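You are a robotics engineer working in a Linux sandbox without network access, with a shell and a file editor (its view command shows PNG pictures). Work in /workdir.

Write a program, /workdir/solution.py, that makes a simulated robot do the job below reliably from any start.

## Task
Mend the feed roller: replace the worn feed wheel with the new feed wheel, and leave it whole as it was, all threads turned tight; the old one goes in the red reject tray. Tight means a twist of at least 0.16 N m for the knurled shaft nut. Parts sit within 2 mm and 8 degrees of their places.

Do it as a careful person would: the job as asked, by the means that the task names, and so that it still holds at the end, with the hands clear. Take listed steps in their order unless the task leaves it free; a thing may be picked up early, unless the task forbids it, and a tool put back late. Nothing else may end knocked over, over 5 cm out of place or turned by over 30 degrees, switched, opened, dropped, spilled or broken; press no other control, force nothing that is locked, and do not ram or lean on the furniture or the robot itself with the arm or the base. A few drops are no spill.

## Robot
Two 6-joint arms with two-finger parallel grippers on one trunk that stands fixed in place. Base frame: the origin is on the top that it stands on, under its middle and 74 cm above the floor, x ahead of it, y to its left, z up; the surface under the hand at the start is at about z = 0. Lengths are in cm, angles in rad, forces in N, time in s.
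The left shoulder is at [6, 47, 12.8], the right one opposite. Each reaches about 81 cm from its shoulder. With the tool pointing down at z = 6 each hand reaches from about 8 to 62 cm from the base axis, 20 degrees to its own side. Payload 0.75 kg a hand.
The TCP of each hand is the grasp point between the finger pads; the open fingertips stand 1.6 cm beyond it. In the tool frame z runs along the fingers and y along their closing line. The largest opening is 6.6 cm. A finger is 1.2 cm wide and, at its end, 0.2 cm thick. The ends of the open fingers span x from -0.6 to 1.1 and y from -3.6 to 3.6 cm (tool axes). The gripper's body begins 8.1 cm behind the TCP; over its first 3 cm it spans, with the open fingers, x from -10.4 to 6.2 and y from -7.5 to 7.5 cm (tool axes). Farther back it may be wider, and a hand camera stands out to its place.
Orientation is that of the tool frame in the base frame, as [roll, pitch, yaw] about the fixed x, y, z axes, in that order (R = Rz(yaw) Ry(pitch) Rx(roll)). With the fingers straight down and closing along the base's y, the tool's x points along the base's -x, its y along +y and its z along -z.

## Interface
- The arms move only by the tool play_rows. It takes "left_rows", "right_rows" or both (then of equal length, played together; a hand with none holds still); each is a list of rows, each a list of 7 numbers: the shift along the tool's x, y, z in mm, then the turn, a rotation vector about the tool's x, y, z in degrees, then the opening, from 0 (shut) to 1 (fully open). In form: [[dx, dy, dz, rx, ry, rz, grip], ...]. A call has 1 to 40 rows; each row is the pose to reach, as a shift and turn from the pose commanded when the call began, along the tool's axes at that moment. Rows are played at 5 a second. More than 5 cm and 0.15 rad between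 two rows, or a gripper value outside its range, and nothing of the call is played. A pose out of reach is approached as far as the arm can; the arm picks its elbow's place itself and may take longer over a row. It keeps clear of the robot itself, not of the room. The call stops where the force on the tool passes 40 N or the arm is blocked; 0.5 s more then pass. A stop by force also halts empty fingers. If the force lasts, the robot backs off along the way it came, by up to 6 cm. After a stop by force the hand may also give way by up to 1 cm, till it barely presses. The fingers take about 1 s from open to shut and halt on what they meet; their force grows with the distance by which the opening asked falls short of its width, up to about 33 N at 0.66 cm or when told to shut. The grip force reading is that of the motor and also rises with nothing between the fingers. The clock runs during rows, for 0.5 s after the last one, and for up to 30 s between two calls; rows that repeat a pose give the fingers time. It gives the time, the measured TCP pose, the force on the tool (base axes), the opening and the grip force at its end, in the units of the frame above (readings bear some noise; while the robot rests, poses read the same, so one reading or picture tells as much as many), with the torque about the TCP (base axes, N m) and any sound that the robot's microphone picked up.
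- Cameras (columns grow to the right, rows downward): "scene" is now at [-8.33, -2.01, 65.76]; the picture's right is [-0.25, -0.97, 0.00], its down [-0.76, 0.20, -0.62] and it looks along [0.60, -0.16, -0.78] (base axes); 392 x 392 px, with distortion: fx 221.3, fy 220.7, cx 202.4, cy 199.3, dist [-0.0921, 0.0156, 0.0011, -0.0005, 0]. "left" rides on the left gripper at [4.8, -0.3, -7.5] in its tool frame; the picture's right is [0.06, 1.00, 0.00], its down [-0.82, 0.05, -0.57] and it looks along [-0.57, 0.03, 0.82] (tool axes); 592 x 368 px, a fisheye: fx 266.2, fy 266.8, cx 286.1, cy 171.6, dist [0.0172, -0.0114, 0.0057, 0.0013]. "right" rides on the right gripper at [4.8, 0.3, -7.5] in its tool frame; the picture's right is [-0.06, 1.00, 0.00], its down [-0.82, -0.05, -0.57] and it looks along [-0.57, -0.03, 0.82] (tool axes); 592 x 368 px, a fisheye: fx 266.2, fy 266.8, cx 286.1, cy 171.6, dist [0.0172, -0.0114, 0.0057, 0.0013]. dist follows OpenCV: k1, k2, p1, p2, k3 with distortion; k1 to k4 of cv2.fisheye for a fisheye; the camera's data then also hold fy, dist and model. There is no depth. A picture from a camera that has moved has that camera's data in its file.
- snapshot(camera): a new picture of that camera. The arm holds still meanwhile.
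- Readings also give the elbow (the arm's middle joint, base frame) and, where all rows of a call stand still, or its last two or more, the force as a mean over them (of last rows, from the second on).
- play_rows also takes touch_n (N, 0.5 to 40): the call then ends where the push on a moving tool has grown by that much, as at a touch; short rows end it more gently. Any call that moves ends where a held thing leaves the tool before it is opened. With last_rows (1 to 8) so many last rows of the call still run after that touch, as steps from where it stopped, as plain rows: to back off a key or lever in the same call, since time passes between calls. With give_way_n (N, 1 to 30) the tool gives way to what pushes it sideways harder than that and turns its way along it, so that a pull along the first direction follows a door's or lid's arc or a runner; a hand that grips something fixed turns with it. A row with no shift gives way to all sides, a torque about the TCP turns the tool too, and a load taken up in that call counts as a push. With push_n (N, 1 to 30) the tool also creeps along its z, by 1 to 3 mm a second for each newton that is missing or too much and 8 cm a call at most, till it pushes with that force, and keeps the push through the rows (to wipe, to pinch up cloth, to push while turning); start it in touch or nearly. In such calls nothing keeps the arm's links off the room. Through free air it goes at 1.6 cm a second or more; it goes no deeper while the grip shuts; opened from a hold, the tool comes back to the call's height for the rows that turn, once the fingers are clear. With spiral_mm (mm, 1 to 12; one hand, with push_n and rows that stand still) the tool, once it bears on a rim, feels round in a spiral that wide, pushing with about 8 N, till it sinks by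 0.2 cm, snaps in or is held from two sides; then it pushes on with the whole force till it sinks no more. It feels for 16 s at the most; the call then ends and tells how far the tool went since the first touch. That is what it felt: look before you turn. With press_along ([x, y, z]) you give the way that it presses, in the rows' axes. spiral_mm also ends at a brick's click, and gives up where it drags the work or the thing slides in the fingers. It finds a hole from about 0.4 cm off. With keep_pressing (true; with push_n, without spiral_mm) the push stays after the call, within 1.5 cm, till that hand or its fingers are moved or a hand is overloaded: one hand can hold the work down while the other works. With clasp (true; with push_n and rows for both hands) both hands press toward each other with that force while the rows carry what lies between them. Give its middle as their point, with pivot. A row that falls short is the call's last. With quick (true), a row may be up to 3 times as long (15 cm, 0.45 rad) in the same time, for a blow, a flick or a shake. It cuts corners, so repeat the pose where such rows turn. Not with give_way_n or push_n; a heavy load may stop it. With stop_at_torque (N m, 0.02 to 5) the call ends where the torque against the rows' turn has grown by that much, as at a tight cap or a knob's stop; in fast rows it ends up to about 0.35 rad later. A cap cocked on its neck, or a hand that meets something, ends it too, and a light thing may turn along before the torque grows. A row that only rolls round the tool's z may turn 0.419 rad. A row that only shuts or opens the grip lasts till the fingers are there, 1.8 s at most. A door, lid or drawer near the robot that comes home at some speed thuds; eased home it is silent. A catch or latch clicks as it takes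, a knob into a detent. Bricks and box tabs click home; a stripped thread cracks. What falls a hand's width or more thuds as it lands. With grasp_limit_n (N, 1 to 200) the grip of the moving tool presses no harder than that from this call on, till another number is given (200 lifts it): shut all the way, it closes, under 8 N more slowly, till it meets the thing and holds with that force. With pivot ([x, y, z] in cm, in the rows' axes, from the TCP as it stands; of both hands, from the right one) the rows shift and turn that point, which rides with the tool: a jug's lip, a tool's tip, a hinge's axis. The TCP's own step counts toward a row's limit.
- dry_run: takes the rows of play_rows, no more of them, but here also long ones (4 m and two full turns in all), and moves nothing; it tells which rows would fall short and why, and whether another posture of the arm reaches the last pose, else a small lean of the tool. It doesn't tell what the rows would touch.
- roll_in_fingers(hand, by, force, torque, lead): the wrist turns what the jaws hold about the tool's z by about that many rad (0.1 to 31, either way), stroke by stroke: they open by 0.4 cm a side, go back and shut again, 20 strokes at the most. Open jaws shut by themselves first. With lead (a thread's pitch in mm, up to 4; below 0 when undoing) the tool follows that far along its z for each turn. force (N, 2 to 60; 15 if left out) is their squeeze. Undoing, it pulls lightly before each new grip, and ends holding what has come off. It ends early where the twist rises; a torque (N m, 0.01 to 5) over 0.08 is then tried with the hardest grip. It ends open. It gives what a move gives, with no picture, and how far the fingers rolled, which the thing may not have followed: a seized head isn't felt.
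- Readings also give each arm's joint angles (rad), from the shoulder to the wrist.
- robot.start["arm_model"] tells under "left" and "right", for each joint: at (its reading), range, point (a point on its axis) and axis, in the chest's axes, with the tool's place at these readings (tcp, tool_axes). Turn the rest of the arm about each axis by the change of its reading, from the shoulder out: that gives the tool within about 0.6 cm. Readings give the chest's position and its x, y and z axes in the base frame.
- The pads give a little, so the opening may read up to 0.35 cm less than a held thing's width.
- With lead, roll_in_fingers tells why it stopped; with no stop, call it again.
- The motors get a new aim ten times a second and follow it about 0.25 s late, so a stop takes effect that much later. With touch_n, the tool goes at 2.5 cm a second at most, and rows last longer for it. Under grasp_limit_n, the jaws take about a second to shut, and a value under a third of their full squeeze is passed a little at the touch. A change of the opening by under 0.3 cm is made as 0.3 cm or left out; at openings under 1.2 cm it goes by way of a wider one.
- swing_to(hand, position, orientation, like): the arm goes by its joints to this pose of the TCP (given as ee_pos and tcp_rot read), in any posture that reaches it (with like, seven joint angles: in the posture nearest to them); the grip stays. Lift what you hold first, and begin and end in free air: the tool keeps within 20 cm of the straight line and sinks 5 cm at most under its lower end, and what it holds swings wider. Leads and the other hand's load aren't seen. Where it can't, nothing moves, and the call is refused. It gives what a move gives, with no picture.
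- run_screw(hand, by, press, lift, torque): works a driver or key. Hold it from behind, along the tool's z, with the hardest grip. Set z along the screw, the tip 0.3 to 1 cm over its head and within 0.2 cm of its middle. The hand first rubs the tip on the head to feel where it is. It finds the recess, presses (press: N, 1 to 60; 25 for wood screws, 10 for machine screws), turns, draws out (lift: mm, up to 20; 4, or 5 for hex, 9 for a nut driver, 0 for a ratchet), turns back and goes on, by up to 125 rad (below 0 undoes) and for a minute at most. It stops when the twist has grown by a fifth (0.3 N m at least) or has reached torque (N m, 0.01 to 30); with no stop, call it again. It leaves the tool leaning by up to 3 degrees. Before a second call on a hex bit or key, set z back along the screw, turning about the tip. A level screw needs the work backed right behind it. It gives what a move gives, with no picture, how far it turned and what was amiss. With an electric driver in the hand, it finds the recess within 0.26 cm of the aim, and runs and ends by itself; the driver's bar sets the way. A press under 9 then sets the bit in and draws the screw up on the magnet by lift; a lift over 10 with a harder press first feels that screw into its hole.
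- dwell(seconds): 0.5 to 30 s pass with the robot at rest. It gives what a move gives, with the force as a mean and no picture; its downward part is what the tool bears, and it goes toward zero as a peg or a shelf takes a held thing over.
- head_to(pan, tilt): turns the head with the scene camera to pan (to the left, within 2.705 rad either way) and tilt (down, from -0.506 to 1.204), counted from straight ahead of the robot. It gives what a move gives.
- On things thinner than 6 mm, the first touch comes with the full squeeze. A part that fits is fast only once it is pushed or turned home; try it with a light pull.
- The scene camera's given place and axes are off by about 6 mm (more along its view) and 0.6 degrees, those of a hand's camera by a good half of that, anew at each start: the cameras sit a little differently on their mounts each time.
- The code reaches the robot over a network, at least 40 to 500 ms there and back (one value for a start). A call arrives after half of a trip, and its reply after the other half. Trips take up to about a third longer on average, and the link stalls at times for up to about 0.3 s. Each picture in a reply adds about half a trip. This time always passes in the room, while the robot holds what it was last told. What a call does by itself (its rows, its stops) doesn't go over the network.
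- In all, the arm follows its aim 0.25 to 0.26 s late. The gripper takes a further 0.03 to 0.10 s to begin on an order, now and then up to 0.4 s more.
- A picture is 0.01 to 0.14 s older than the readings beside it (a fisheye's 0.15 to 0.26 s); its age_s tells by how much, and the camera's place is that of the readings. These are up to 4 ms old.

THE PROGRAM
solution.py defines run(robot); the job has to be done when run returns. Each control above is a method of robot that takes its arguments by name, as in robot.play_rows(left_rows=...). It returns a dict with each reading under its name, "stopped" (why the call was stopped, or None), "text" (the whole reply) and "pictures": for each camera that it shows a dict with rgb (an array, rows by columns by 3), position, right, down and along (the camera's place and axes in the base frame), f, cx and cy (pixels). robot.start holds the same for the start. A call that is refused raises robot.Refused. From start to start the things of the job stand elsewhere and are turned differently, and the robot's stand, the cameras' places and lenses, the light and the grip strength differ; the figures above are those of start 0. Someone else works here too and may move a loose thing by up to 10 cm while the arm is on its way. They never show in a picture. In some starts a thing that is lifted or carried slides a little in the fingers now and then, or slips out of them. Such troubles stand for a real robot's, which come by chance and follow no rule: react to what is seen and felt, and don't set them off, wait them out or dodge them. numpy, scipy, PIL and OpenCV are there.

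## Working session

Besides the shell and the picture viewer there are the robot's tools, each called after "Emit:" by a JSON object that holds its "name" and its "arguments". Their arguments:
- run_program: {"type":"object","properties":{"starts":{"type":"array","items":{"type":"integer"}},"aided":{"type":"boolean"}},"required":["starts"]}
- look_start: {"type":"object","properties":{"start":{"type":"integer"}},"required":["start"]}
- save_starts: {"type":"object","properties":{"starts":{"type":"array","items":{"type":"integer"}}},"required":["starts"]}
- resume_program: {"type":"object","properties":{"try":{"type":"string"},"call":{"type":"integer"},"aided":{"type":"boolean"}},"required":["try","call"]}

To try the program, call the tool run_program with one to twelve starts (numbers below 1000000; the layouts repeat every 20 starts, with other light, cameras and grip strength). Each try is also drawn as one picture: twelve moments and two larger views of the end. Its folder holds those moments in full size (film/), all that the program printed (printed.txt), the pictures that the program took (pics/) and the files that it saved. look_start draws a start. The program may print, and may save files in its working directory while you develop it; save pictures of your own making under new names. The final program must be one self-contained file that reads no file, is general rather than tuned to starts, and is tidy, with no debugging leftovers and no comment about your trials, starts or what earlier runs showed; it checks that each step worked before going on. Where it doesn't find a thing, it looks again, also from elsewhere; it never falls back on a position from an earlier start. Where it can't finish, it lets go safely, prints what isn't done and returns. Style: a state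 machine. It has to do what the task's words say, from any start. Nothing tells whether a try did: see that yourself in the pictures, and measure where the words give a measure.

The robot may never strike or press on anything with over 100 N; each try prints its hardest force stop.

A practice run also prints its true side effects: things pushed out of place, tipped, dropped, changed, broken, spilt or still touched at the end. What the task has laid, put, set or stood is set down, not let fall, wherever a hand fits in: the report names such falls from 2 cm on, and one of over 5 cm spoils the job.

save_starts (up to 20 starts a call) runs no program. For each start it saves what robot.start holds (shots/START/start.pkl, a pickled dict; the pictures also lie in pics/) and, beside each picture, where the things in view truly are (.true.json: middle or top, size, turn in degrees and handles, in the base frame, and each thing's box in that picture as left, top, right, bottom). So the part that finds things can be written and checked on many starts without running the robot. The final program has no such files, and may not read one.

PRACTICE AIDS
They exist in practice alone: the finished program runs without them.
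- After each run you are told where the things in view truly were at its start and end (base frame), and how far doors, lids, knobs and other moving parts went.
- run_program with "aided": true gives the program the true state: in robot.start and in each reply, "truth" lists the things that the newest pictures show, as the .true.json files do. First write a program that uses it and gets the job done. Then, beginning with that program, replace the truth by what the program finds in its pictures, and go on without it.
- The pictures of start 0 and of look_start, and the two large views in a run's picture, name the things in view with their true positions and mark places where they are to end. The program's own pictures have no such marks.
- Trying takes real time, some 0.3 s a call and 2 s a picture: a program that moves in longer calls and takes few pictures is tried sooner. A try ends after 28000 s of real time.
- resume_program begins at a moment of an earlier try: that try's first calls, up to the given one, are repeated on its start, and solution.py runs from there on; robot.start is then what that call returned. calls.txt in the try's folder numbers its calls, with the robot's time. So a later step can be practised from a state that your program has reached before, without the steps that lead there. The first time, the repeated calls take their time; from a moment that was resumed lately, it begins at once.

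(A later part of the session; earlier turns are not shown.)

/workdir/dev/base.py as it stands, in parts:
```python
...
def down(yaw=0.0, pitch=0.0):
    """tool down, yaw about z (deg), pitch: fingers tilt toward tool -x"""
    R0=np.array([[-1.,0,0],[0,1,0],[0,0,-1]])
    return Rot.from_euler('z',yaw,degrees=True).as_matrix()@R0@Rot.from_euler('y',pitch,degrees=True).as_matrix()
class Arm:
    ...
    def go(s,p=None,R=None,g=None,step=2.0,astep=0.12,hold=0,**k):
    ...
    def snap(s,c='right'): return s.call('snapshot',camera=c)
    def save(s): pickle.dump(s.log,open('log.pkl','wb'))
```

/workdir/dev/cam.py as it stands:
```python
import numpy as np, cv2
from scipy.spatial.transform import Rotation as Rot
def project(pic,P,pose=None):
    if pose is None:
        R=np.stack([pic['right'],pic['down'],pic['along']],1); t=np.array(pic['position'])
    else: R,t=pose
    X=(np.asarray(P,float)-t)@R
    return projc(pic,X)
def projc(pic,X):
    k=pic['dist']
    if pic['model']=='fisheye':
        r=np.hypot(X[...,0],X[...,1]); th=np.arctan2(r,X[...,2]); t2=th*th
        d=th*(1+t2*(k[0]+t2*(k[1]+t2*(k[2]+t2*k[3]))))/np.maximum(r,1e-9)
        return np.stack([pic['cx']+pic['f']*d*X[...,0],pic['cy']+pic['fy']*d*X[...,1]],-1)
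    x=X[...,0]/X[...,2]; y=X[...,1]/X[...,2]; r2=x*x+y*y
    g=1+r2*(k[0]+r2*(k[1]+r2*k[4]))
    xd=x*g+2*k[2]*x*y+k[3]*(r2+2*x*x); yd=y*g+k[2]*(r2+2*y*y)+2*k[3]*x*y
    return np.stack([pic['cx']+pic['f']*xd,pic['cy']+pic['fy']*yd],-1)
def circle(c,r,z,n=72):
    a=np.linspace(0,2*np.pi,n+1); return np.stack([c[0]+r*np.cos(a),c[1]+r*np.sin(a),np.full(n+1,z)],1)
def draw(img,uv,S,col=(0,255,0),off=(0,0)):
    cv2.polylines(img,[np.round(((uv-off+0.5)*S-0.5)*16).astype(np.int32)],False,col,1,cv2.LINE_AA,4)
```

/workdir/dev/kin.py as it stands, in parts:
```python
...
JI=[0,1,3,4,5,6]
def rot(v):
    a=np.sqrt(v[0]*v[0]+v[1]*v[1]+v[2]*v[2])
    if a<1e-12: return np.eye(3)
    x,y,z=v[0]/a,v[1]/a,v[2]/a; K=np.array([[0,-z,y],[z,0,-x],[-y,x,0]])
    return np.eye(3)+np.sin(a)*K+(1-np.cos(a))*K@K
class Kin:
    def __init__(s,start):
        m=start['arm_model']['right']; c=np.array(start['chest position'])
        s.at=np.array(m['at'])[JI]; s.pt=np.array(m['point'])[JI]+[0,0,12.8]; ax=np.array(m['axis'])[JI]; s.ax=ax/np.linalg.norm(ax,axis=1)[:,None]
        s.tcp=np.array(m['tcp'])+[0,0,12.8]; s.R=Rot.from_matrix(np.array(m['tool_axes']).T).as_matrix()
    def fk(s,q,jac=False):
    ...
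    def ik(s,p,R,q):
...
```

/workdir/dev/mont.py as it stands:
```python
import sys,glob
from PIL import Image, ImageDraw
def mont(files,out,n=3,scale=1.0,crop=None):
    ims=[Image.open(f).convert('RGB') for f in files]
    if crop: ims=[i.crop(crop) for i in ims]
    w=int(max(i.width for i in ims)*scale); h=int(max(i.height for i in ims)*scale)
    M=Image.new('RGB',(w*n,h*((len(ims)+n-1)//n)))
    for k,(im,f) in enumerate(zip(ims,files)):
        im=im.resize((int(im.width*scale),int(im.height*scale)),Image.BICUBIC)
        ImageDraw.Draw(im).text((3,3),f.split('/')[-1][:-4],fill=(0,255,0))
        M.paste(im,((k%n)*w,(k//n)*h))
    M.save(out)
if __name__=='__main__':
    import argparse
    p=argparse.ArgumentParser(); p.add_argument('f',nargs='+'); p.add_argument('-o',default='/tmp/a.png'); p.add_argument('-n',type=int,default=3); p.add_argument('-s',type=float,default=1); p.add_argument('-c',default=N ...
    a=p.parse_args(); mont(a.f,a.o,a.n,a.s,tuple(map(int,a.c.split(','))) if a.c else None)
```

```bash
cd /workdir; cat > dev/e2.py <<'EOF'
def run(robot):
    a=Arm(robot); K=Kin(robot.start)
    T={t['name']:t for t in robot.start['truth']}
    n=np.array(T['knurled shaft nut']['centre'])
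    rng=np.random.default_rng(int(abs(robot.start['right_ee_pos'][0])*100))
    try:
        a.go(n+[-9,-7,6],down(0),hold=2)
        q0=K.ik(a.p,a.R,np.array(a.last['right_joint angles'])[JI])
        for j in range(6):
            st=[0.006,0.006,0.008,0.012,0.012,0.012][j]
            for m in [1,2,3,4,5,6,5,4,3,2,1,0,-1,-2,-3,-4,-5,-6,-4,-2,0]:
                q=q0.copy(); q[j]+=m*st
                p,R=K.fk(q); o=a.go(p,R); o['qcmd']=q
    finally:
        a.save()
EOF
cat dev/base.py dev/kin.py dev/e2.py > solution.py
```

```text
(no output)
```

Emit:
{"name": "run_program", "arguments": {"starts": [1], "aided": true}}

```text
start 1: the program ran to its end; ended at 107 s after 127 calls; force stops 0; side effects: none; picture: runs/003_start1/film.png
truly, at the start (base frame, cm): feed wheel middle [39.6, -14.5, 5.6], turned -90.0 degrees; wheel spacer middle [39.6, -14.5, 7.6], turned -90.0 degrees; feed wheel middle [29.0, -17.7, 1.2], turned 5.0 degrees; wheel spacer middle [39.6, -14.5, 11.6], turned -90.0 degrees; feed wheel middle [39.6, -14.5, 13.6], turned -90.0 degrees; ball bearing middle [39.6, -14.5, 15.4], turned -90.0 degrees; chain sprocket middle [39.6, -14.5, 16.8], turned -90.0 degrees; knurled shaft nut middle [39.6, -14.5, 18.3], turned -90.0 degrees; worn feed wheel middle [39.6, -14.5, 9.6], turned -90.0 degrees; red reject tray top [50.6, -0.5, 0.4], turned -90.0 degrees; rail thumb nut middle [28.6, 41.5, 2.7], turned -90.0 degrees; terminal rail middle [34.1, 39.0, 3.1], turned -90.0 degrees; rail thumb nut middle [28.6, 36.5, 2.7], turned -90.0 degrees; housing end plate middle [40.6, 39.0, 3.4], turned -90.0 degrees; cable grommet middle [23.9, 34.0, 2.7], turned -90.0 degrees; housing parts board middle [35.1, 39.0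, 1.3], turned -90.0 degrees
truly, at the end (base frame, cm): feed wheel middle [39.6, -14.5, 5.6], turned -90.0 degrees; wheel spacer middle [39.6, -14.5, 7.6], turned -90.0 degrees; feed wheel middle [29.0, -17.7, 1.2], turned 5.0 degrees; wheel spacer middle [39.6, -14.5, 11.6], turned -90.0 degrees; feed wheel middle [39.6, -14.5, 13.6], turned -90.0 degrees; ball bearing middle [39.6, -14.5, 15.4], turned -90.0 degrees; chain sprocket middle [39.6, -14.5, 16.8], turned -90.0 degrees; knurled shaft nut middle [39.6, -14.5, 18.3], turned -90.0 degrees; worn feed wheel middle [39.6, -14.5, 9.6], turned -90.0 degrees; red reject tray top [50.6, -0.5, 0.4], turned -90.0 degrees; rail thumb nut middle [28.6, 41.5, 2.7], turned -90.0 degrees; terminal rail middle [34.1, 39.0, 3.1], turned -90.0 degrees; rail thumb nut middle [28.6, 36.5, 2.7], turned -90.0 degrees; housing end plate middle [40.6, 39.0, 3.4], turned -90.0 degrees; cable grommet middle [23.9, 34.0, 2.7], turned -90.0 degrees; housing parts board middle [35.1, 39.0, 1.3], turned -90.0 degrees
```

```bash
cd /workdir; python3 -c "import matplotlib; print(matplotlib.__version__)"; cat > /tmp/t.py <<'EOF'
import sys; sys.path.insert(0,'/workdir/dev')
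from kin import *
import pickle
np.set_printoptions(precision=0,suppress=True,linewidth=220)
L=pickle.load(open('runs/003_start1/log.pkl','rb'))
L=[o for n,k,o in L if 'qcmd' in o]
q0=L[-1]['qcmd']; print(q0*1000)
for j in range(6):
    S=L[j*21:(j+1)*21]
    print('joint',j)
    print(' cmd ',np.array([(o['qcmd'][j]-q0[j])*1000 for o in S]))
    print(' read',np.array([(o['right_joint angles'][JI[j]]-q0[j])*1000 for o in S]))
    print(' others', (np.array(S[0]['right_joint angles'])[JI]-q0)*1000,(np.array(S[-1]['right_joint angles'])[JI]-q0)*1000)
    print(' Fz',np.array([o['right_wrist_force'][2] for o in S]))
print([o['time'] for o in L[:6]])
EOF
python3 /tmp/t.py
```

```text
[ 803.  -16. 1541.    0. 1617.  802.]
joint 0
 cmd  [  6.  12.  18.  24.  30.  36.  30.  24.  18.  12.   6.   0.  -6. -12. -18. -24. -30. -36. -24. -12.   0.]
 read [  3.  10.  17.  23.  28.  35.  35.  26.  23.  19.  10.   5.  -2.  -4. -14. -21. -25. -30. -28. -14.   2.]
 others [  3. -10.  -0.  -2.   3.   1.] [ 2. -5. -0. -2.  1.  4.]
 Fz [ 1.  1.  0.  1. -1.  0.  0.  0.  0. -1.  0.  0.  0. -1.  0. -0. -1.  0.  1.  1. -1.]
joint 1
 cmd  [  6.  12.  18.  24.  30.  36.  30.  24.  18.  12.   6.   0.  -6. -12. -18. -24. -30. -36. -24. -12.   0.]
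 read [ -5.  -1.   4.  11.  18.  23.  25.  25.  25.  25.  25.  25.  16.   7.   6.  -1. -10. -12. -12. -12. -10.]
 others [ 2. -5. -0. -2. -1.  4.] [  2. -10.  -0.  -3.  -1.   4.]
 Fz [ 1.  2.  2.  0.  0. -1. -2.  1. -1. -1.  1. -2.  0.  2. -1.  0.  1.  0.  1.  1. -0.]
joint 2
 cmd  [  8.  16.  24.  32.  40.  48.  40.  32.  24.  16.   8.   0.  -8. -16. -24. -32. -40. -48. -32. -16.   0.]
 read [  2.  11.  23.  30.  37.  46.  46.  44.  35.  28.  21.  11.   5.  -2. -16. -17. -26. -38. -35. -17.  -2.]
 others [ 2. -8.  2. -2. -1.  4.] [ 2. -5. -2. -0. -3.  4.]
 Fz [ 1.  0.  2.  2.  2.  1. -1. -3. -2. -2. -2. -2. -3. -2. -2. -2. -3. -2.  3.  2.  1.]
joint 3
 cmd  [ 12.  24.  36.  48.  60.  72.  60.  48.  36.  24.  12.   0. -12. -24. -36. -48. -60. -72. -48. -24.   0.]
 read [  5.  19.  33.  45.  59.  65.  66.  54.  40.  28.  16.   2. -10. -24. -37. -47. -61. -66. -56. -28.  -7.]
 others [ 3. -5. -2.  5. -3.  4.] [ 2. -3.  4. -7. -3.  3.]
 Fz [-1.  0. -1.  1.  0.  0.  0.  1.  0.  1.  2.  0.  1.  0. -0.  0.  0.  2.  0. -0.  0.]
joint 4
 cmd  [ 12.  24.  36.  48.  60.  72.  60.  48.  36.  24.  12.   0. -12. -24. -36. -48. -60. -72. -48. -24.   0.]
 read [  1.  11.  29.  45.  57.  67.  67.  57.  43.  25.  11.  -1.  -6. -17. -30. -41. -53. -69. -58. -32.  -6.]
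 others [ 2. -3.  4. -0.  1.  3.] [ 2. -1.  4. -2. -6.  3.]
 Fz [ 1.  0. -1. -2. -1. -1. -0.  0.  1.  1.  1.  1. -1. -2.  0. -1.  0.  1.  0. -0. -1.]
joint 5
 cmd  [ 12.  24.  36.  48.  60.  72.  60.  48.  36.  24.  12.   0. -12. -24. -36. -48. -60. -72. -48. -24.   0.]
 read [  4.  20.  34.  44.  64.  65.  65.  50.  39.  31.  15.   8.  -4. -13. -32. -41. -57. -62. -50. -25.  -6.]
 others [ 2. -1.  4. -0. -4.  4.] [ 3. -1.  4. -0. -1. -6.]
 Fz [-1. -2.  2. -2. -0. -0.  1.  0.  0.  1. -0.  1.  1.  1. -2.  1.  1.  1.  0.  2. -1.]
[3.0, 3.9, 4.7, 5.5, 6.3, 7.2]Traceback (most recent call last):
  File "<string>", line 1, in <module>
    import matplotlib; print(matplotlib.__version__)
    ^^^^^^^^^^^^^^^^^
ModuleNotFoundError: No module named 'matplotlib'
```

```bash
cd /workdir; cat > dev/e3.py <<'EOF'
def run(robot):
    a=Arm(robot); K=Kin(robot.start)
    T={t['name']:t for t in robot.start['truth']}
    n=np.array(T['knurled shaft nut']['centre']); n[2]=0
    rng=np.random.default_rng(int(abs(robot.start['right_ee_pos'][0])*100))
    try:
        poses=[]
        for yaw in (0,45,90,135,-40):
            c,s=np.cos(np.radians(yaw)),np.sin(np.radians(yaw))
            L=[(0,24,0),(3,29,0),(7,24,0),(10,32,10)]
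            if yaw in(0,45,-40): L+=[(9,17,0),(12,11,-25),(14,20,-20),(9,26,0)]
            for d,z,pitch in L:
                poses.append((n+[-d*c+rng.normal()*0.7,-d*s+rng.normal()*0.7,z],down(yaw+rng.normal()*5,pitch)))
        for p,R in poses:
            if a.p[2]<24 and np.linalg.norm((a.p-p)[:2])>8: a.go(a.p+[0,0,8])
            if p[2]<22 and a.p[2]>22: a.go([p[0],p[1],a.p[2]],R,step=3)
            o=a.go(p,R,hold=2,step=3)
            if o['stopped']: print(o['stopped']); break
            a.snap()
    finally:
        a.save()
EOF
cat dev/base.py dev/kin.py dev/e3.py > solution.py
```

```text
(no output)
```

Emit:
{"name": "run_program", "arguments": {"starts": [0,5,12], "aided": true}}

```text
start 0: the program ran to its end; ended at 74 s after 67 calls; force stops 0; side effects: none; picture: runs/004_start0/film.png
truly, at the start (base frame, cm): feed wheel middle [39.6, -14.5, 5.6], turned -90.0 degrees; wheel spacer middle [39.6, -14.5, 7.6], turned -90.0 degrees; feed wheel middle [31.3, -21.6, 1.2], turned 110.0 degrees; wheel spacer middle [39.6, -14.5, 11.6], turned -90.0 degrees; feed wheel middle [39.6, -14.5, 13.6], turned -90.0 degrees; ball bearing middle [39.6, -14.5, 15.4], turned -90.0 degrees; chain sprocket middle [39.6, -14.5, 16.8], turned -90.0 degrees; knurled shaft nut middle [39.6, -14.5, 18.3], turned -90.0 degrees; worn feed wheel middle [39.6, -14.5, 9.6], turned -90.0 degrees; red reject tray top [50.6, -0.5, 0.4], turned -90.0 degrees; rail thumb nut middle [28.6, 41.5, 2.7], turned -90.0 degrees; terminal rail middle [34.1, 39.0, 3.1], turned -90.0 degrees; rail thumb nut middle [28.6, 36.5, 2.7], turned -90.0 degrees; housing end plate middle [40.6, 39.0, 3.4], turned -90.0 degrees; cable grommet middle [23.9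, 34.0, 2.7], turned -90.0 degrees; housing parts board middle [35.1, 39.0, 1.3], turned -90.0 degrees
truly, at the end (base frame, cm): feed wheel middle [39.6, -14.5, 5.6], turned -90.0 degrees; wheel spacer middle [39.6, -14.5, 7.6], turned -90.0 degrees; feed wheel middle [31.3, -21.6, 1.2], turned 110.0 degrees; wheel spacer middle [39.6, -14.5, 11.6], turned -90.0 degrees; feed wheel middle [39.6, -14.5, 13.6], turned -90.0 degrees; ball bearing middle [39.6, -14.5, 15.4], turned -90.0 degrees; chain sprocket middle [39.6, -14.5, 16.8], turned -90.0 degrees; knurled shaft nut middle [39.6, -14.5, 18.3], turned -90.0 degrees; worn feed wheel middle [39.6, -14.5, 9.6], turned -90.0 degrees; red reject tray top [50.6, -0.5, 0.4], turned -90.0 degrees; reject tray middle [50.6, -0.5, 1.5], turned -90.0 degrees; rail thumb nut middle [28.6, 41.5, 2.7], turned -90.0 degrees; terminal rail middle [34.1, 39.0, 3.1], turned -90.0 degrees; rail thumb nut middle [28.6, 36.5, 2.7], turned -90.0 degrees; housing end plate middle [40.6, 39.0, 3.4], turned -90.0 degrees; housing blank middle [33.1, 17.5, 1.9], turned -90.0 degrees
truly, parts that move: housing front flange turns from 0 (shut) to 110 (open) degrees: -0 at the start, -0 to -0 on the way, -0 at the end; housing rear flange turns from 0 (shut) to 110 (open) degrees: -0 at the start, -0 to -0 on the way, -0 at the end

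start 5: the program ran to its end; ended at 66 s after 67 calls; force stops 0; side effects: roll nut is still touched; picture: runs/004_start5/film.png
truly, at the start (base frame, cm): feed wheel middle [39.6, -14.5, 5.6], turned -90.0 degrees; wheel spacer middle [39.6, -14.5, 7.6], turned -90.0 degrees; feed wheel middle [28.1, -10.8, 1.2], turned 155.0 degrees; wheel spacer middle [39.6, -14.5, 11.6], turned -90.0 degrees; feed wheel middle [39.6, -14.5, 13.6], turned -90.0 degrees; chain sprocket middle [39.6, -14.5, 16.8], turned -90.0 degrees; knurled shaft nut middle [39.6, -14.5, 18.3], turned -90.0 degrees; worn feed wheel middle [39.6, -14.5, 9.6], turned -90.0 degrees; red reject tray top [50.6, -0.5, 0.4], turned -90.0 degrees; rail thumb nut middle [28.6, 41.5, 2.7], turned -90.0 degrees; terminal rail middle [34.1, 39.0, 3.1], turned -90.0 degrees; housing end plate middle [40.6, 39.0, 3.4], turned -90.0 degrees; rail thumb nut middle [28.6, 36.5, 2.7], turned -90.0 degrees; housing parts board middle [35.1, 39.0, 1.3], turned -90.0 degrees; cable grommet middle [23.9, 34.0, 2.7], turned -90.0 degrees; housing end plate middle [46.1, 39.0, 3.4], turned -90.0 degrees
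truly, at the end (base frame, cm): feed wheel middle [39.6, -14.5, 5.6], turned -90.0 degrees; wheel spacer middle [39.6, -14.5, 7.6], turned -90.0 degrees; feed wheel middle [28.1, -10.8, 1.2], turned 155.0 degrees; wheel spacer middle [39.6, -14.5, 11.6], turned -90.0 degrees; feed wheel middle [39.6, -14.5, 13.6], turned -90.0 degrees; ball bearing middle [39.6, -14.5, 15.4], turned -90.0 degrees; chain sprocket middle [39.6, -14.5, 16.8], turned -91.0 degrees; knurled shaft nut middle [39.6, -14.5, 18.3], turned -90.0 degrees; worn feed wheel middle [39.6, -14.5, 9.6], turned -90.0 degrees; red reject tray top [50.6, -0.5, 0.4], turned -90.0 degrees; reject tray middle [50.6, -0.5, 1.5], turned -90.0 degrees; feed roller leaflet middle [60.7, -37.3, 13.3], turned -95.0 degrees; rail thumb nut middle [28.6, 41.5, 2.7], turned -90.0 degrees; terminal rail middle [34.1, 39.0, 3.1], turned -90.0 degrees; rail thumb nut middle [28.6, 36.5, 2.7], turned -90.0 degrees; housing end plate middle [40.6, 39.0, 3.4], turned -90.0 degrees
truly, parts that move: housing front flange turns from 0 (shut) to 110 (open) degrees: -0 at the start, -0 to -0 on the way, -0 at the end

start 12: the program ran to its end; ended at 91 s after 67 calls; force stops 0; side effects: none; picture: runs/004_start12/film.png
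truly, at the start (base frame, cm): feed wheel middle [39.6, -14.5, 5.6], turned -90.0 degrees; wheel spacer middle [39.6, -14.5, 7.6], turned -90.0 degrees; feed wheel middle [38.4, -3.2, 1.2], turned -175.0 degrees; wheel spacer middle [39.6, -14.5, 11.6], turned -90.0 degrees; feed wheel middle [39.6, -14.5, 13.6], turned -90.0 degrees; ball bearing middle [39.6, -14.5, 15.4], turned -90.0 degrees; chain sprocket middle [39.6, -14.5, 16.8], turned -90.0 degrees; knurled shaft nut middle [39.6, -14.5, 18.3], turned -90.0 degrees; worn feed wheel middle [39.6, -14.5, 9.6], turned -90.0 degrees; red reject tray top [50.6, -0.5, 0.4], turned -90.0 degrees; rail thumb nut middle [28.6, 41.5, 2.7], turned -90.0 degrees; terminal rail middle [34.1, 39.0, 3.1], turned -90.0 degrees; rail thumb nut middle [28.6, 36.5, 2.7], turned -90.0 degrees; housing end plate middle [40.6, 39.0, 3.4], turned -90.0 degrees; cable grommet middle [23.9, 34.0, 2.7], turned -90.0 degrees; housing parts board middle [35.1, 39.0, 1.3], turned -90.0 degrees
truly, at the end (base frame, cm): feed wheel middle [39.6, -14.5, 5.6], turned -90.0 degrees; wheel spacer middle [39.6, -14.5, 7.6], turned -90.0 degrees; feed wheel middle [38.4, -3.2, 1.2], turned -175.0 degrees; wheel spacer middle [39.6, -14.5, 11.6], turned -90.0 degrees; feed wheel middle [39.6, -14.5, 13.6], turned -90.0 degrees; ball bearing middle [39.6, -14.5, 15.4], turned -90.0 degrees; chain sprocket middle [39.6, -14.5, 16.8], turned -90.0 degrees; knurled shaft nut middle [39.6, -14.5, 18.3], turned -90.0 degrees; worn feed wheel middle [39.6, -14.5, 9.6], turned -90.0 degrees; red reject tray top [50.6, -0.5, 0.4], turned -90.0 degrees; reject tray middle [50.6, -0.5, 1.5], turned -90.0 degrees; rail thumb nut middle [28.6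, 41.5, 2.7], turned -90.0 degrees; terminal rail middle [34.1, 39.0, 3.1], turned -90.0 degrees; housing blank middle [33.1, 17.5, 1.9], turned -90.0 degrees; housing end plate middle [40.6, 39.0, 3.4], turned -90.0 degrees; rail thumb nut middle [28.6, 36.5, 2.7], turned -90.0 degrees
truly, parts that move: housing front flange turns from 0 (shut) to 110 (open) degrees: -0 at the start, -0 to -0 on the way, -0 at the end; housing rear flange turns from 0 (shut) to 110 (open) degrees: -0 at the start, -0 to -0 on the way, -0 at the end
```

```bash
cd /workdir; python3 dev/mont.py $(ls runs/004_start12/pics/*right.png | tail -32) -n 6 -s 0.55
```

```text
(no output)
```

View /tmp/a.png

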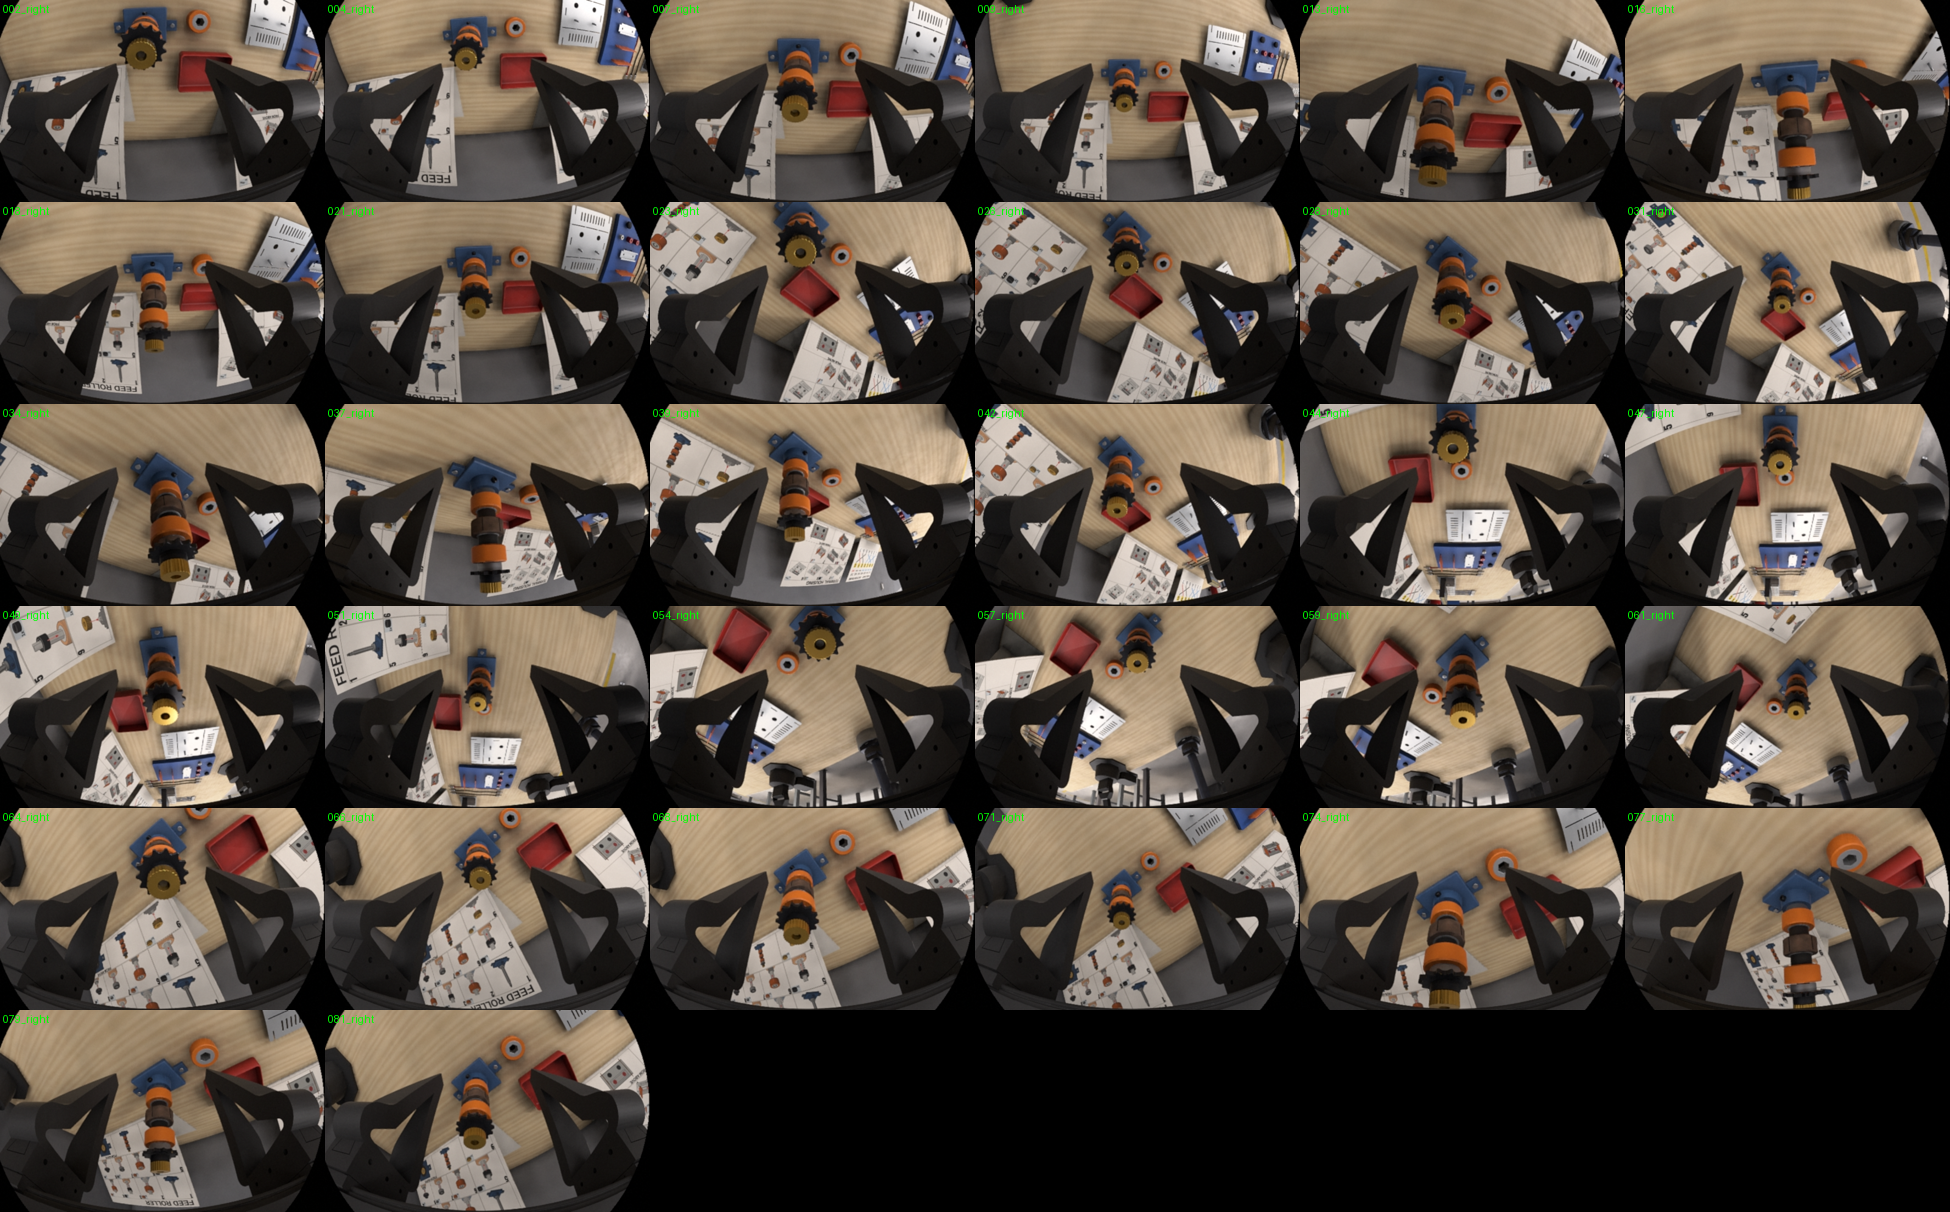

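View /workdir/runs/004_start5/film.png

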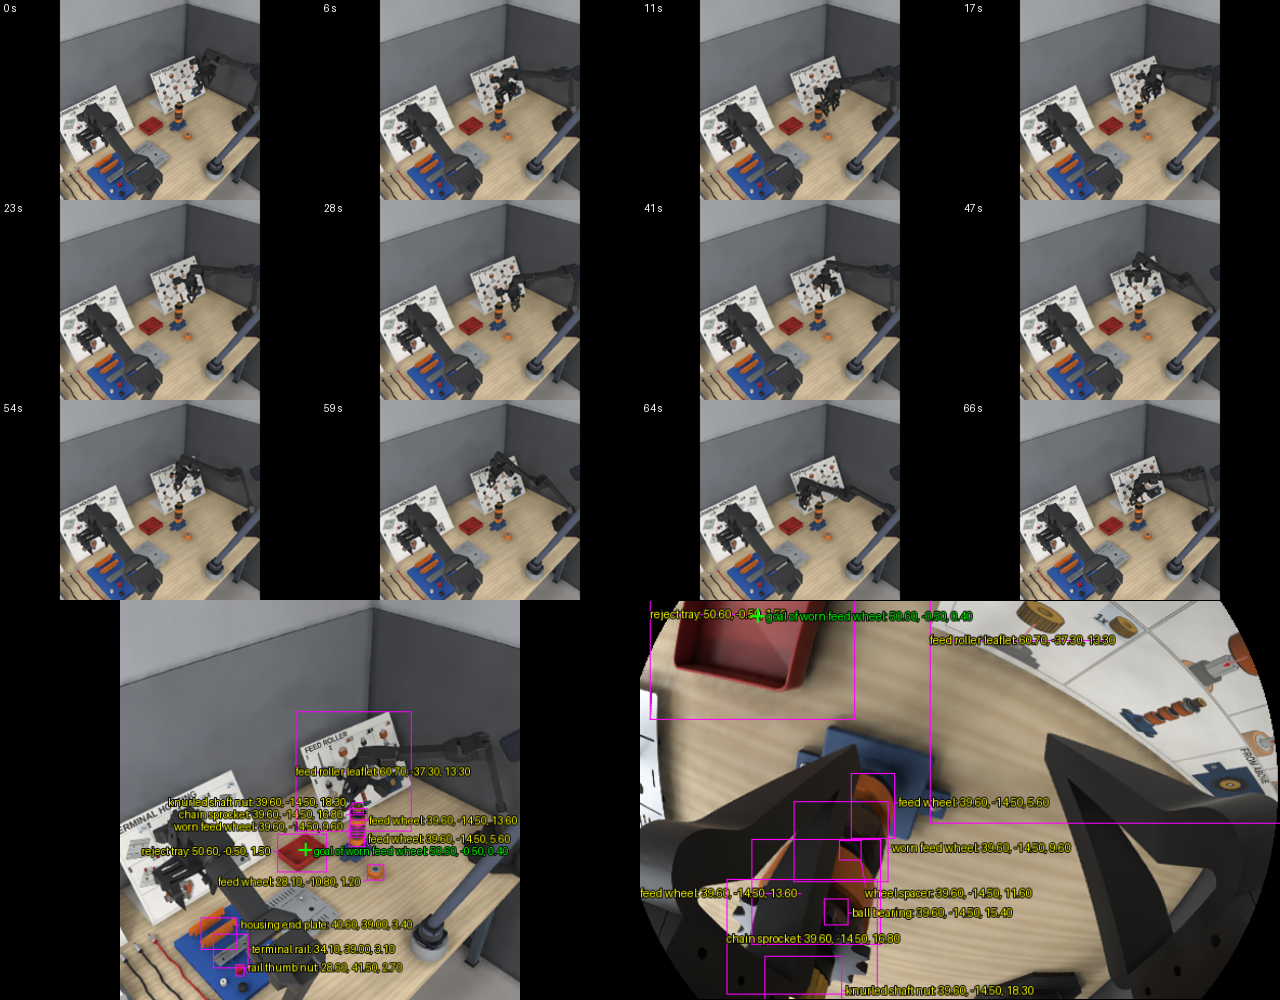

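```bash
cd /workdir; cat > /tmp/t.py <<'EOF'
import sys; sys.path.insert(0,'/workdir/dev')
import pickle,numpy as np,cv2
np.set_printoptions(precision=2,suppress=True,linewidth=220)
H=np.zeros((300,400)); 
for s in range(20):
    d=pickle.load(open(f'shots/{s}/start.pkl','rb')); im=cv2.GaussianBlur(d['pictures']['right']['rgb'].astype(np.float32),(0,0),1.0)
    l=np.log(im+4); a=l[...,0]-l[...,1]; b=l[...,1]-l[...,2]; v=l.mean(-1)
    def med(m): return np.array([np.median(a[m]),np.median(b[m]),np.median(v[m])]) if m.sum()>10 else None
    wood=np.zeros(a.shape,bool); wood[10:90,140:260]=1
    w=med(wood)
    a2=a-w[0]; b2=b-w[1]
    fing=np.zeros(a.shape,bool); fing[270:310,60:110]=1
    def rel(m):
        x=med(m); return None if x is None else x-w
    roi=np.zeros(a.shape,bool); roi[:200,200:450]=1
    print(s,'wood',w,'fing',rel(fing),'blue',rel(roi&(a2<-0.3)&(b2<-0.4)),'orange',rel(roi&(a2>0.3)&(b2>0.4)),'gold',rel(roi&(abs(a2)<0.2)&(b2>0.4)),'red',rel(roi&(a2>0.7)&(b2<0.1)),'noise',np.std((d['pictures']['right']['rgb'][...,1]-im[...,1])[wood]).round(1))
EOF
python3 /tmp/t.py
```

```text
0 wood [0.13 0.25 5.11] fing [-0.08 -0.2  -1.5 ] blue [-0.4  -0.54 -0.85] orange [ 0.47  0.52 -0.58] gold [ 0.13  0.54 -0.68] red [ 0.81 -0.09 -0.98] noise 1.6
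1 wood [0.06 0.19 5.02] fing [-0.11 -0.24 -1.43] blue [-0.4  -0.54 -0.85] orange [ 0.48  0.52 -0.69] gold [ 0.16  0.45 -0.75] red [ 0.78 -0.14 -0.71] noise 1.0
2 wood [0.06 0.17 4.87] fing [-0.1  -0.21 -1.49] blue [-0.41 -0.54 -0.83] orange [ 0.47  0.52 -0.56] gold [ 0.12  0.54 -0.56] red [ 0.88 -0.16 -0.96] noise 1.1
3 wood [0.14 0.27 4.83] fing [-0.11 -0.25 -0.83] blue [-0.41 -0.56 -0.87] orange [ 0.49  0.57 -0.71] gold [ 0.13  0.55 -0.65] red [ 0.85 -0.16 -0.83] noise 1.6
4 wood [0.14 0.27 4.91] fing [-0.08 -0.19 -1.4 ] blue [-0.4  -0.54 -0.9 ] orange [ 0.49  0.56 -0.71] gold None red None noise 1.2
5 wood [0.09 0.21 5.13] fing [-0.11 -0.23 -0.95] blue [-0.41 -0.53 -0.84] orange [ 0.47  0.54 -0.67] gold [ 0.13  0.54 -0.71] red [ 0.81 -0.07 -0.89] noise 1.5
6 wood [0.12 0.26 4.85] fing [-0.09 -0.18 -1.51] blue [-0.4  -0.55 -0.9 ] orange [ 0.5   0.56 -0.82] gold [ 0.12  0.53 -0.68] red [ 0.97 -0.13 -1.17] noise 1.7
7 wood [0.14 0.26 4.87] fing [-0.11 -0.25 -0.89] blue [-0.41 -0.56 -0.87] orange [ 0.49  0.56 -0.73] gold [ 0.12  0.54 -0.66] red [ 0.9  -0.15 -0.8 ] noise 0.7
8 wood [0.12 0.28 4.82] fing [-0.11 -0.23 -1.47] blue [-0.39 -0.55 -0.89] orange [ 0.51  0.6  -0.76] gold None red [ 0.93 -0.15 -1.26] noise 0.8
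9 wood [0.14 0.31 4.84] fing [-0.08 -0.2  -1.38] blue [-0.39 -0.54 -0.77] orange [ 0.48  0.51 -0.78] gold [ 0.12  0.53 -0.56] red [ 0.87 -0.16 -1.03] noise 1.1
10 wood [0.18 0.28 4.81] fing [-0.1  -0.25 -1.3 ] blue [-0.4  -0.57 -0.87] orange [ 0.48  0.56 -0.67] gold [ 0.13  0.56 -0.65] red [ 0.89 -0.1  -0.99] noise 1.0
11 wood [0.07 0.26 4.91] fing [-0.1  -0.2  -1.39] blue [-0.42 -0.56 -0.85] orange [ 0.49  0.56 -0.71] gold [ 0.13  0.55 -0.69] red [ 0.87 -0.12 -0.87] noise 1.2
12 wood [0.14 0.23 5.04] fing [-0.07 -0.18 -1.61] blue [-0.4  -0.54 -0.89] orange [ 0.49  0.56 -0.77] gold [ 0.13  0.54 -0.7 ] red [ 0.88 -0.15 -0.87] noise 0.9
13 wood [0.09 0.25 5.06] fing [-0.1  -0.21 -1.46] blue [-0.4  -0.55 -0.84] orange [ 0.47  0.52 -0.65] gold [ 0.11  0.52 -0.65] red [ 0.77 -0.11 -0.9 ] noise 1.5
14 wood [0.15 0.28 4.93] fing [-0.11 -0.26 -0.83] blue [-0.4  -0.55 -1.08] orange [ 0.49  0.53 -0.89] gold [ 0.12  0.55 -0.76] red None noise 0.9
15 wood [0.03 0.21 4.86] fing [-0.11 -0.22 -1.38] blue [-0.4  -0.53 -0.8 ] orange [ 0.5   0.58 -0.91] gold [ 0.15  0.51 -0.69] red [ 0.84 -0.17 -0.86] noise 0.9
16 wood [0.14 0.28 4.95] fing [-0.11 -0.23 -1.11] blue [-0.4  -0.55 -0.81] orange [ 0.44  0.5  -0.45] gold None red [ 0.77 -0.1  -0.6 ] noise 0.9
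17 wood [0.15 0.28 4.86] fing [-0.1  -0.25 -0.95] blue [-0.42 -0.56 -0.82] orange [ 0.48  0.6  -0.58] gold [ 0.12  0.54 -0.7 ] red [ 0.86 -0.14 -0.88] noise 1.7
18 wood [0.11 0.22 5.04] fing [-0.11 -0.24 -0.87] blue [-0.4  -0.55 -0.87] orange [ 0.49  0.56 -0.67] gold [ 0.13  0.54 -0.66] red [ 0.85 -0.07 -0.85] noise 1.5
19 wood [0.13 0.29 5.07] fing [-0.1  -0.22 -0.89] blue [-0.4  -0.55 -0.83] orange [ 0.47  0.49 -0.65] gold [ 0.12  0.52 -0.65] red [ 0.86 -0.15 -0.8 ] noise 2.0
```

```bash
cd /workdir; cat > dev/vis.py <<'EOF'
import numpy as np, cv2
from scipy.ndimage import map_coordinates
from kin import rot
from cam import projc
Z=np.array([0.,0,1])
def unit(v): return v/np.maximum(np.linalg.norm(v,axis=-1,keepdims=True),1e-12)
def sig(x): return 1/(1+np.exp(-np.clip(x,-30,30)))
class View:
    def __init__(s,pic,wood=None):
        s.pic=pic; rgb=pic['rgb'].astype(np.float32); s.rgb=rgb
        l=np.log(cv2.GaussianBlur(rgb,(0,0),0.7)+4); a=l[...,0]-l[...,1]; b=l[...,1]-l[...,2]; v=l.mean(-1)
        if wood is None:
            m=(abs(a-0.11)<0.13)&(abs(b-0.27)<0.12)&(v>4.3)
            wood=np.array([np.median(a[m]),np.median(b[m]),np.median(v[m])])
        s.wood=wood; s.a=a-wood[0]; s.b=b-wood[1]; s.v=v-wood[2]; s.maps={}
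    def map(s,name):
        if name not in s.maps:
            a,b,v=s.a,s.b,s.v
            if name=='blue': m=sig((-(a+b)-0.58)/0.06)*sig((v+1.9)/0.1)
            elif name=='orange': m=sig((a-0.28)/0.04)*sig((b-0.2)/0.06)
            elif name=='gold': m=sig((0.28-a)/0.04)*sig((b-0.25)/0.05)
            elif name=='red': m=sig((a-0.45)/0.06)*sig((0.2-b)/0.06)
            elif name=='black': m=sig((-v-1.0)/0.12)*sig((0.2-np.hypot(a+0.12,b+0.26))/0.04)
            elif name=='grey': m=sig((v+1.1)/0.12)*sig((0.17-np.hypot(a+0.12,b+0.26))/0.04)
            elif name=='brown': m=sig((-v-0.4)/0.1)*sig((0.17-np.hypot(a-0.15,b+0.05))/0.04)
            s.maps[name]=m.astype(np.float32)
        return s.maps[name]
def sample(img,uv):
    return cv2.remap(img,uv[...,0].astype(np.float32),uv[...,1].astype(np.float32),cv2.INTER_LINEAR,borderMode=cv2.BORDER_REPLICATE)
class Cyl:
    def __init__(s,r,z0,z1,mat,rho=0.0,c=(0,0),use=True,n=48,tag=''):
        s.r,s.z0,s.z1,s.mat,s.rho,s.c,s.use,s.n,s.tag=r,z0,z1,mat,rho,np.array([c[0],c[1],0.]),use,n,tag
    def outline(s,C):
        a=np.arange(s.n)*2*np.pi/s.n; N=np.stack([np.cos(a),np.sin(a),0*a],1); T=np.cross(Z,N); r=s.r-s.rho
        P=np.vstack([s.c+r*N+Z*(s.z1-s.rho),s.c+r*N+Z*(s.z0+s.rho)]); n2=np.repeat([Z,-Z],s.n,0)
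        M,ok=rim_normal(P,np.vstack([N,N]),n2,C)
        d=(C-s.c)[:2]; D=np.hypot(*d); h=np.arccos(min(1,s.r/max(D,1e-6))); ph=np.arctan2(d[1],d[0])
        k=max(2,int(round((s.z1-s.z0)/0.4))); zz=np.tile(s.z0+(s.z1-s.z0)*(np.arange(k)+0.5)/k,2); a=np.repeat([ph+h,ph-h],k)
        N=np.stack([np.cos(a),np.sin(a),0*a],1)
        return np.vstack([P+s.rho*M,s.c+s.r*N+zz[:,None]*Z]),np.vstack([M,N]),np.r_[ok,np.full(2*k,D>s.r)]
    def hit(s,C,D):
        o=C-s.c; A=np.maximum(D[:,0]**2+D[:,1]**2,1e-12); B=o[0]*D[:,0]+o[1]*D[:,1]; q=B*B-A*(o[0]**2+o[1]**2-s.r**2)
        w=np.sqrt(np.maximum(q,0)); dz=np.where(abs(D[:,2])<1e-9,1e-9,D[:,2]); t0=(s.z0-o[2])/dz; t1=(s.z1-o[2])/dz
        lo=np.maximum((-B-w)/A,np.minimum(t0,t1)); hi=np.minimum((-B+w)/A,np.maximum(t0,t1))
        return np.where((q>0)&(lo<hi)&(lo>0),lo,np.inf)
class Prism:
    def __init__(s,xy,z0,z1,mat,rho=0.0,use=True,n=10,tag=''):
        xy=np.array(xy,float); s.V=np.c_[xy,np.zeros(len(xy))]; s.z0,s.z1,s.mat,s.rho,s.use,s.n,s.tag=z0,z1,mat,rho,use,n,tag
        s.N=unit(np.cross(np.roll(s.V,-1,0)-s.V,Z))
    def outline(s,C):
        Np=np.roll(s.N,1,0); V=s.V-s.rho*(s.N+Np)/(1+(s.N*Np).sum(1))[:,None]; E=np.roll(V,-1,0)-V; m=len(V)
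        f=(np.arange(s.n)+1)/(s.n+1); ring=(V[:,None]+f[None,:,None]*E[:,None]).reshape(-1,3); Nr=np.repeat(s.N,s.n,0)
        k=max(1,int(round((s.z1-s.z0)/0.6))); zz=s.z0+(s.z1-s.z0)*(np.arange(k)+0.5)/k
        P=np.vstack([ring+Z*(s.z1-s.rho),ring+Z*(s.z0+s.rho),(V[:,None]+zz[None,:,None]*Z).reshape(-1,3)])
        M,ok=rim_normal(P,np.vstack([Nr,Nr,np.repeat(s.N,k,0)]),np.vstack([np.repeat([Z,-Z],len(ring),0),np.repeat(Np,k,0)]),C)
        return P+s.rho*M,M,ok
    def hit(s,C,D):
        N=np.vstack([s.N,Z,-Z]); off=np.r_[(s.N*s.V).sum(1),s.z1,-s.z0]-N@C; den=D@N.T; den=np.where(abs(den)<1e-9,1e-9,den); t=off/den
        lo=np.where(den<0,t,-np.inf).max(1); hi=np.where(den>0,t,np.inf).min(1)
        return np.where((lo<hi)&(lo>0),lo,np.inf)
def rim_normal(P,n1,n2,C):
    v=C-P; d1=(n1*v).sum(1); d2=(n2*v).sum(1)
    return unit(n1*abs(d2)[:,None]+n2*abs(d1)[:,None]),d1*d2<0
def rect(x0,x1,y0,y1): return [(x0,y0),(x1,y0),(x1,y1),(x0,y1)]
def outline(solids,C):
    L=[s.outline(C) for s in solids]
    return np.vstack([l[0] for l in L]),np.vstack([l[1] for l in L]),np.concatenate([l[2]&s.use for l,s in zip(L,solids)]),np.concatenate([np.full(len(l[0]),i) for i,l in enumerate(L)])
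def visible(solids,C,P,M,ok,idx,px=2.0/266):
    sel=np.nonzero(ok)[0]; P=P[sel];M=M[sel]; dist=np.linalg.norm(P-C,axis=1)[:,None]
    Din=unit(P-M*dist*px-C); Dout=unit(P+M*dist*px-C)
    Ti=np.array([s.hit(C,Din) for s in solids]); To=np.array([s.hit(C,Dout) for s in solids])
    mats=np.array([s.mat for s in solids]+['bg'])
    mi=mats[np.where(np.isfinite(Ti.min(0)),Ti.argmin(0),-1)]; mo=mats[np.where(np.isfinite(To.min(0)),To.argmin(0),-1)]
    good=(Ti.argmin(0)==idx[sel])&np.isfinite(Ti.min(0))&(mo!=mi)&(To.min(0)>dist[:,0]-0.6)
    return sel[good],mi[good],mo[good]
def image_edges(pic,pose,P,M):
    R,t=pose; X=(P-t)@R; uv=projc(pic,X); Mc=M@R; e=1e-3
    Tc=np.cross(Mc,unit(X)); tn=unit(projc(pic,X+e*Tc)-uv); n=np.stack([tn[:,1],-tn[:,0]],1)
    n*=np.sign(((projc(pic,X+e*Mc)-uv)*n).sum(1))[:,None]
    return X,uv,n
def measure(view,uv,n,mats,reach):
    S=np.arange(-reach-4,reach+4.01,0.5); pts=uv[:,None]+S[None,:,None]*n[:,None]
    prof=np.zeros(pts.shape[:2],np.float32)
    for m in set(mats): prof[mats==m]=sample(view.map(m),pts[mats==m])
    c=np.c_[np.zeros(len(uv)),np.cumsum(prof,1)]; k=np.arange(8,len(S)-8)
    score=(c[:,k]-c[:,k-6])/6-(c[:,k+7]-c[:,k+1])/6
    j=(score*np.exp(-0.35*(S[k]/max(reach,1))**2)).argmax(1); rows=np.arange(len(uv)); d=S[k][j]; q=score[rows,j]
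    F=np.arange(-3,3.01,0.5)
    for _ in range(2):
        col=sample(view.rgb,uv[:,None]+(d[:,None]+F)[...,None]*n[:,None]); ci=col[:,:3].mean(1); co=col[:,-3:].mean(1); w=co-ci
        f=((col-ci[:,None])*w[:,None]).sum(-1)/np.maximum((w*w).sum(-1),1e-6)[:,None]
        d=d+np.clip((0.5-f[:,2:-2]).sum(1)*0.5,-1.5,1.5)
    h,wd=view.a.shape; e=uv+d[:,None]*n
    ok=(q>0.45)&(e[:,0]>4)&(e[:,0]<wd-5)&(e[:,1]>4)&(e[:,1]<h-5)
    if getattr(view,'mask',None) is not None: ok&=sample(view.mask,e[:,None])[:,0]<0.5
    return d,ok
def pose_jac(pic,X,uv,n):
    e=1e-4; G=np.stack([((projc(pic,X+e*np.eye(3)[k])-uv)*n).sum(1)/e for k in range(3)],1)
    return np.c_[-G,np.cross(G,X)]
def step(pose,x):
    R,t=pose; return R@rot(x[3:]),t+R@x[:3]
def diff(a,b):
    from scipy.spatial.transform import Rotation as Rot
    return np.r_[b[0].T@(a[1]-b[1]),Rot.from_matrix(b[0].T@a[0]).as_rotvec()]
def fit(view,solids,pose,info,reaches=(24,16,10,6,3,2,2)):
    prior=pose; pic=view.pic
    for reach in reaches:
        P,M,ok,idx=outline(solids,pose[1]); sel,mi,mo=visible(solids,pose[1],P,M,ok,idx)
        X,uv,n=image_edges(pic,pose,P[sel],M[sel]); d,good=measure(view,uv,n,mi,reach)
        J=pose_jac(pic,X,uv,n)[good]; r=d[good]; x=np.zeros(6); x0=diff(pose,prior)
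        for c in (reach/2+0.3,reach/4+0.3,reach/6+0.2,reach/8+0.2):
            w=1/(1+((r-J@x)/c)**2)**2/(0.5+reach/4)**2; H=J.T@(J*w[:,None])
            x=np.linalg.solve(H+info,J.T@(w*r)-info@x0)
        pose=step(pose,x)
    res=r-J@x
    return pose,dict(H=H,res=res,sel=sel[good],idx=idx[sel][good],e=(uv+d[:,None]*n)[good],n=n[good],uv=uv,good=good,w=w)
def show(view,info,S=3,box=None):
    img=(255*(view.rgb/255)**0.7).astype(np.uint8); img=cv2.resize(img,None,fx=S,fy=S,interpolation=cv2.INTER_CUBIC)
    for p in info['uv']: cv2.circle(img,tuple(np.round(((p+0.5)*S-0.5)*16).astype(int)),16,(0,255,0),-1,cv2.LINE_AA,4)
    for p,r in zip(info['e'],info['res']): 
        if abs(r)>0.6: cv2.circle(img,tuple(np.round(((p+0.5)*S-0.5)*16).astype(int)),20,(255,0,255),-1,cv2.LINE_AA,4)
    if box is not None: img=img[box[1]*S:box[3]*S,box[0]*S:box[2]*S]
    return img
def campose(pic): 
    from scipy.spatial.transform import Rotation as Rot
    return Rot.from_matrix(np.stack([pic['right'],pic['down'],pic['along']],1)).as_matrix(),np.array(pic['position'],float)
EOF
cat > /tmp/t.py <<'EOF'
import sys; sys.path.insert(0,'/workdir/dev')
from vis import *
import pickle,time
np.set_printoptions(precision=3,suppress=True,linewidth=220)
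L=pickle.load(open('runs/004_start0/log.pkl','rb'))
pics=[o['pictures']['right'] for n,k,o in L if 'right' in o['pictures']]
S=[Prism(rect(-4,4,-4,4),0,1.2,'blue',0.1),Prism(rect(-1.2,1.2,-6,6),0,0.5,'blue',0.05,n=14),Cyl(2.3,1.2,3.3,'blue',0.1),Cyl(1.75,3.3,4.4,'grey',use=False),
 Cyl(2.5,4.4,6.8,'orange',0.12),Cyl(1.5,6.8,8.4,'black',use=False),Cyl(2.45,8.4,10.8,'brown',use=False),Cyl(1.5,10.8,12.4,'black',use=False),Cyl(2.5,12.4,14.8,'orange',0.12),
 Cyl(1.75,14.8,16,'grey',use=False),Cyl(2.75,16,16.4,'black',use=False),Cyl(1.5,16,17.6,'black',use=False),Cyl(1.5,17.6,19,'gold',0.08)]
outs=[]
for i in [3,6,13,19]:
    p=pics[i]; v=View(p); R,t=campose(p); t=t-[39.6,-14.5,0]; t0=time.time()
    pose,inf=fit(v,S,(R,t),np.diag([1,1,1,300,300,300.])); print(time.time()-t0,diff(pose,(R,t)),len(inf['res']),np.median(abs(inf['res'])))
    outs.append(show(v,inf,3,(200,0,380,368)))
cv2.imwrite('/tmp/a.png',np.hstack(outs)[...,::-1])
EOF
python3 /tmp/t.py
```

```text
0.05135011672973633 [ 0.081  0.088 -0.362 -0.03  -0.006 -0.039] 145 0.2128234106329664
0.05002617835998535 [ 0.073 -0.116 -0.375 -0.049  0.03  -0.047] 150 0.3394243656947473
0.05071115493774414 [ 0.03   0.15  -0.544  0.01  -0.012 -0.047] 158 0.3323052972423822
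0.05016636848449707 [-0.197  0.098 -0.939  0.026  0.016 -0.034] 128 0.24973264194481345
```

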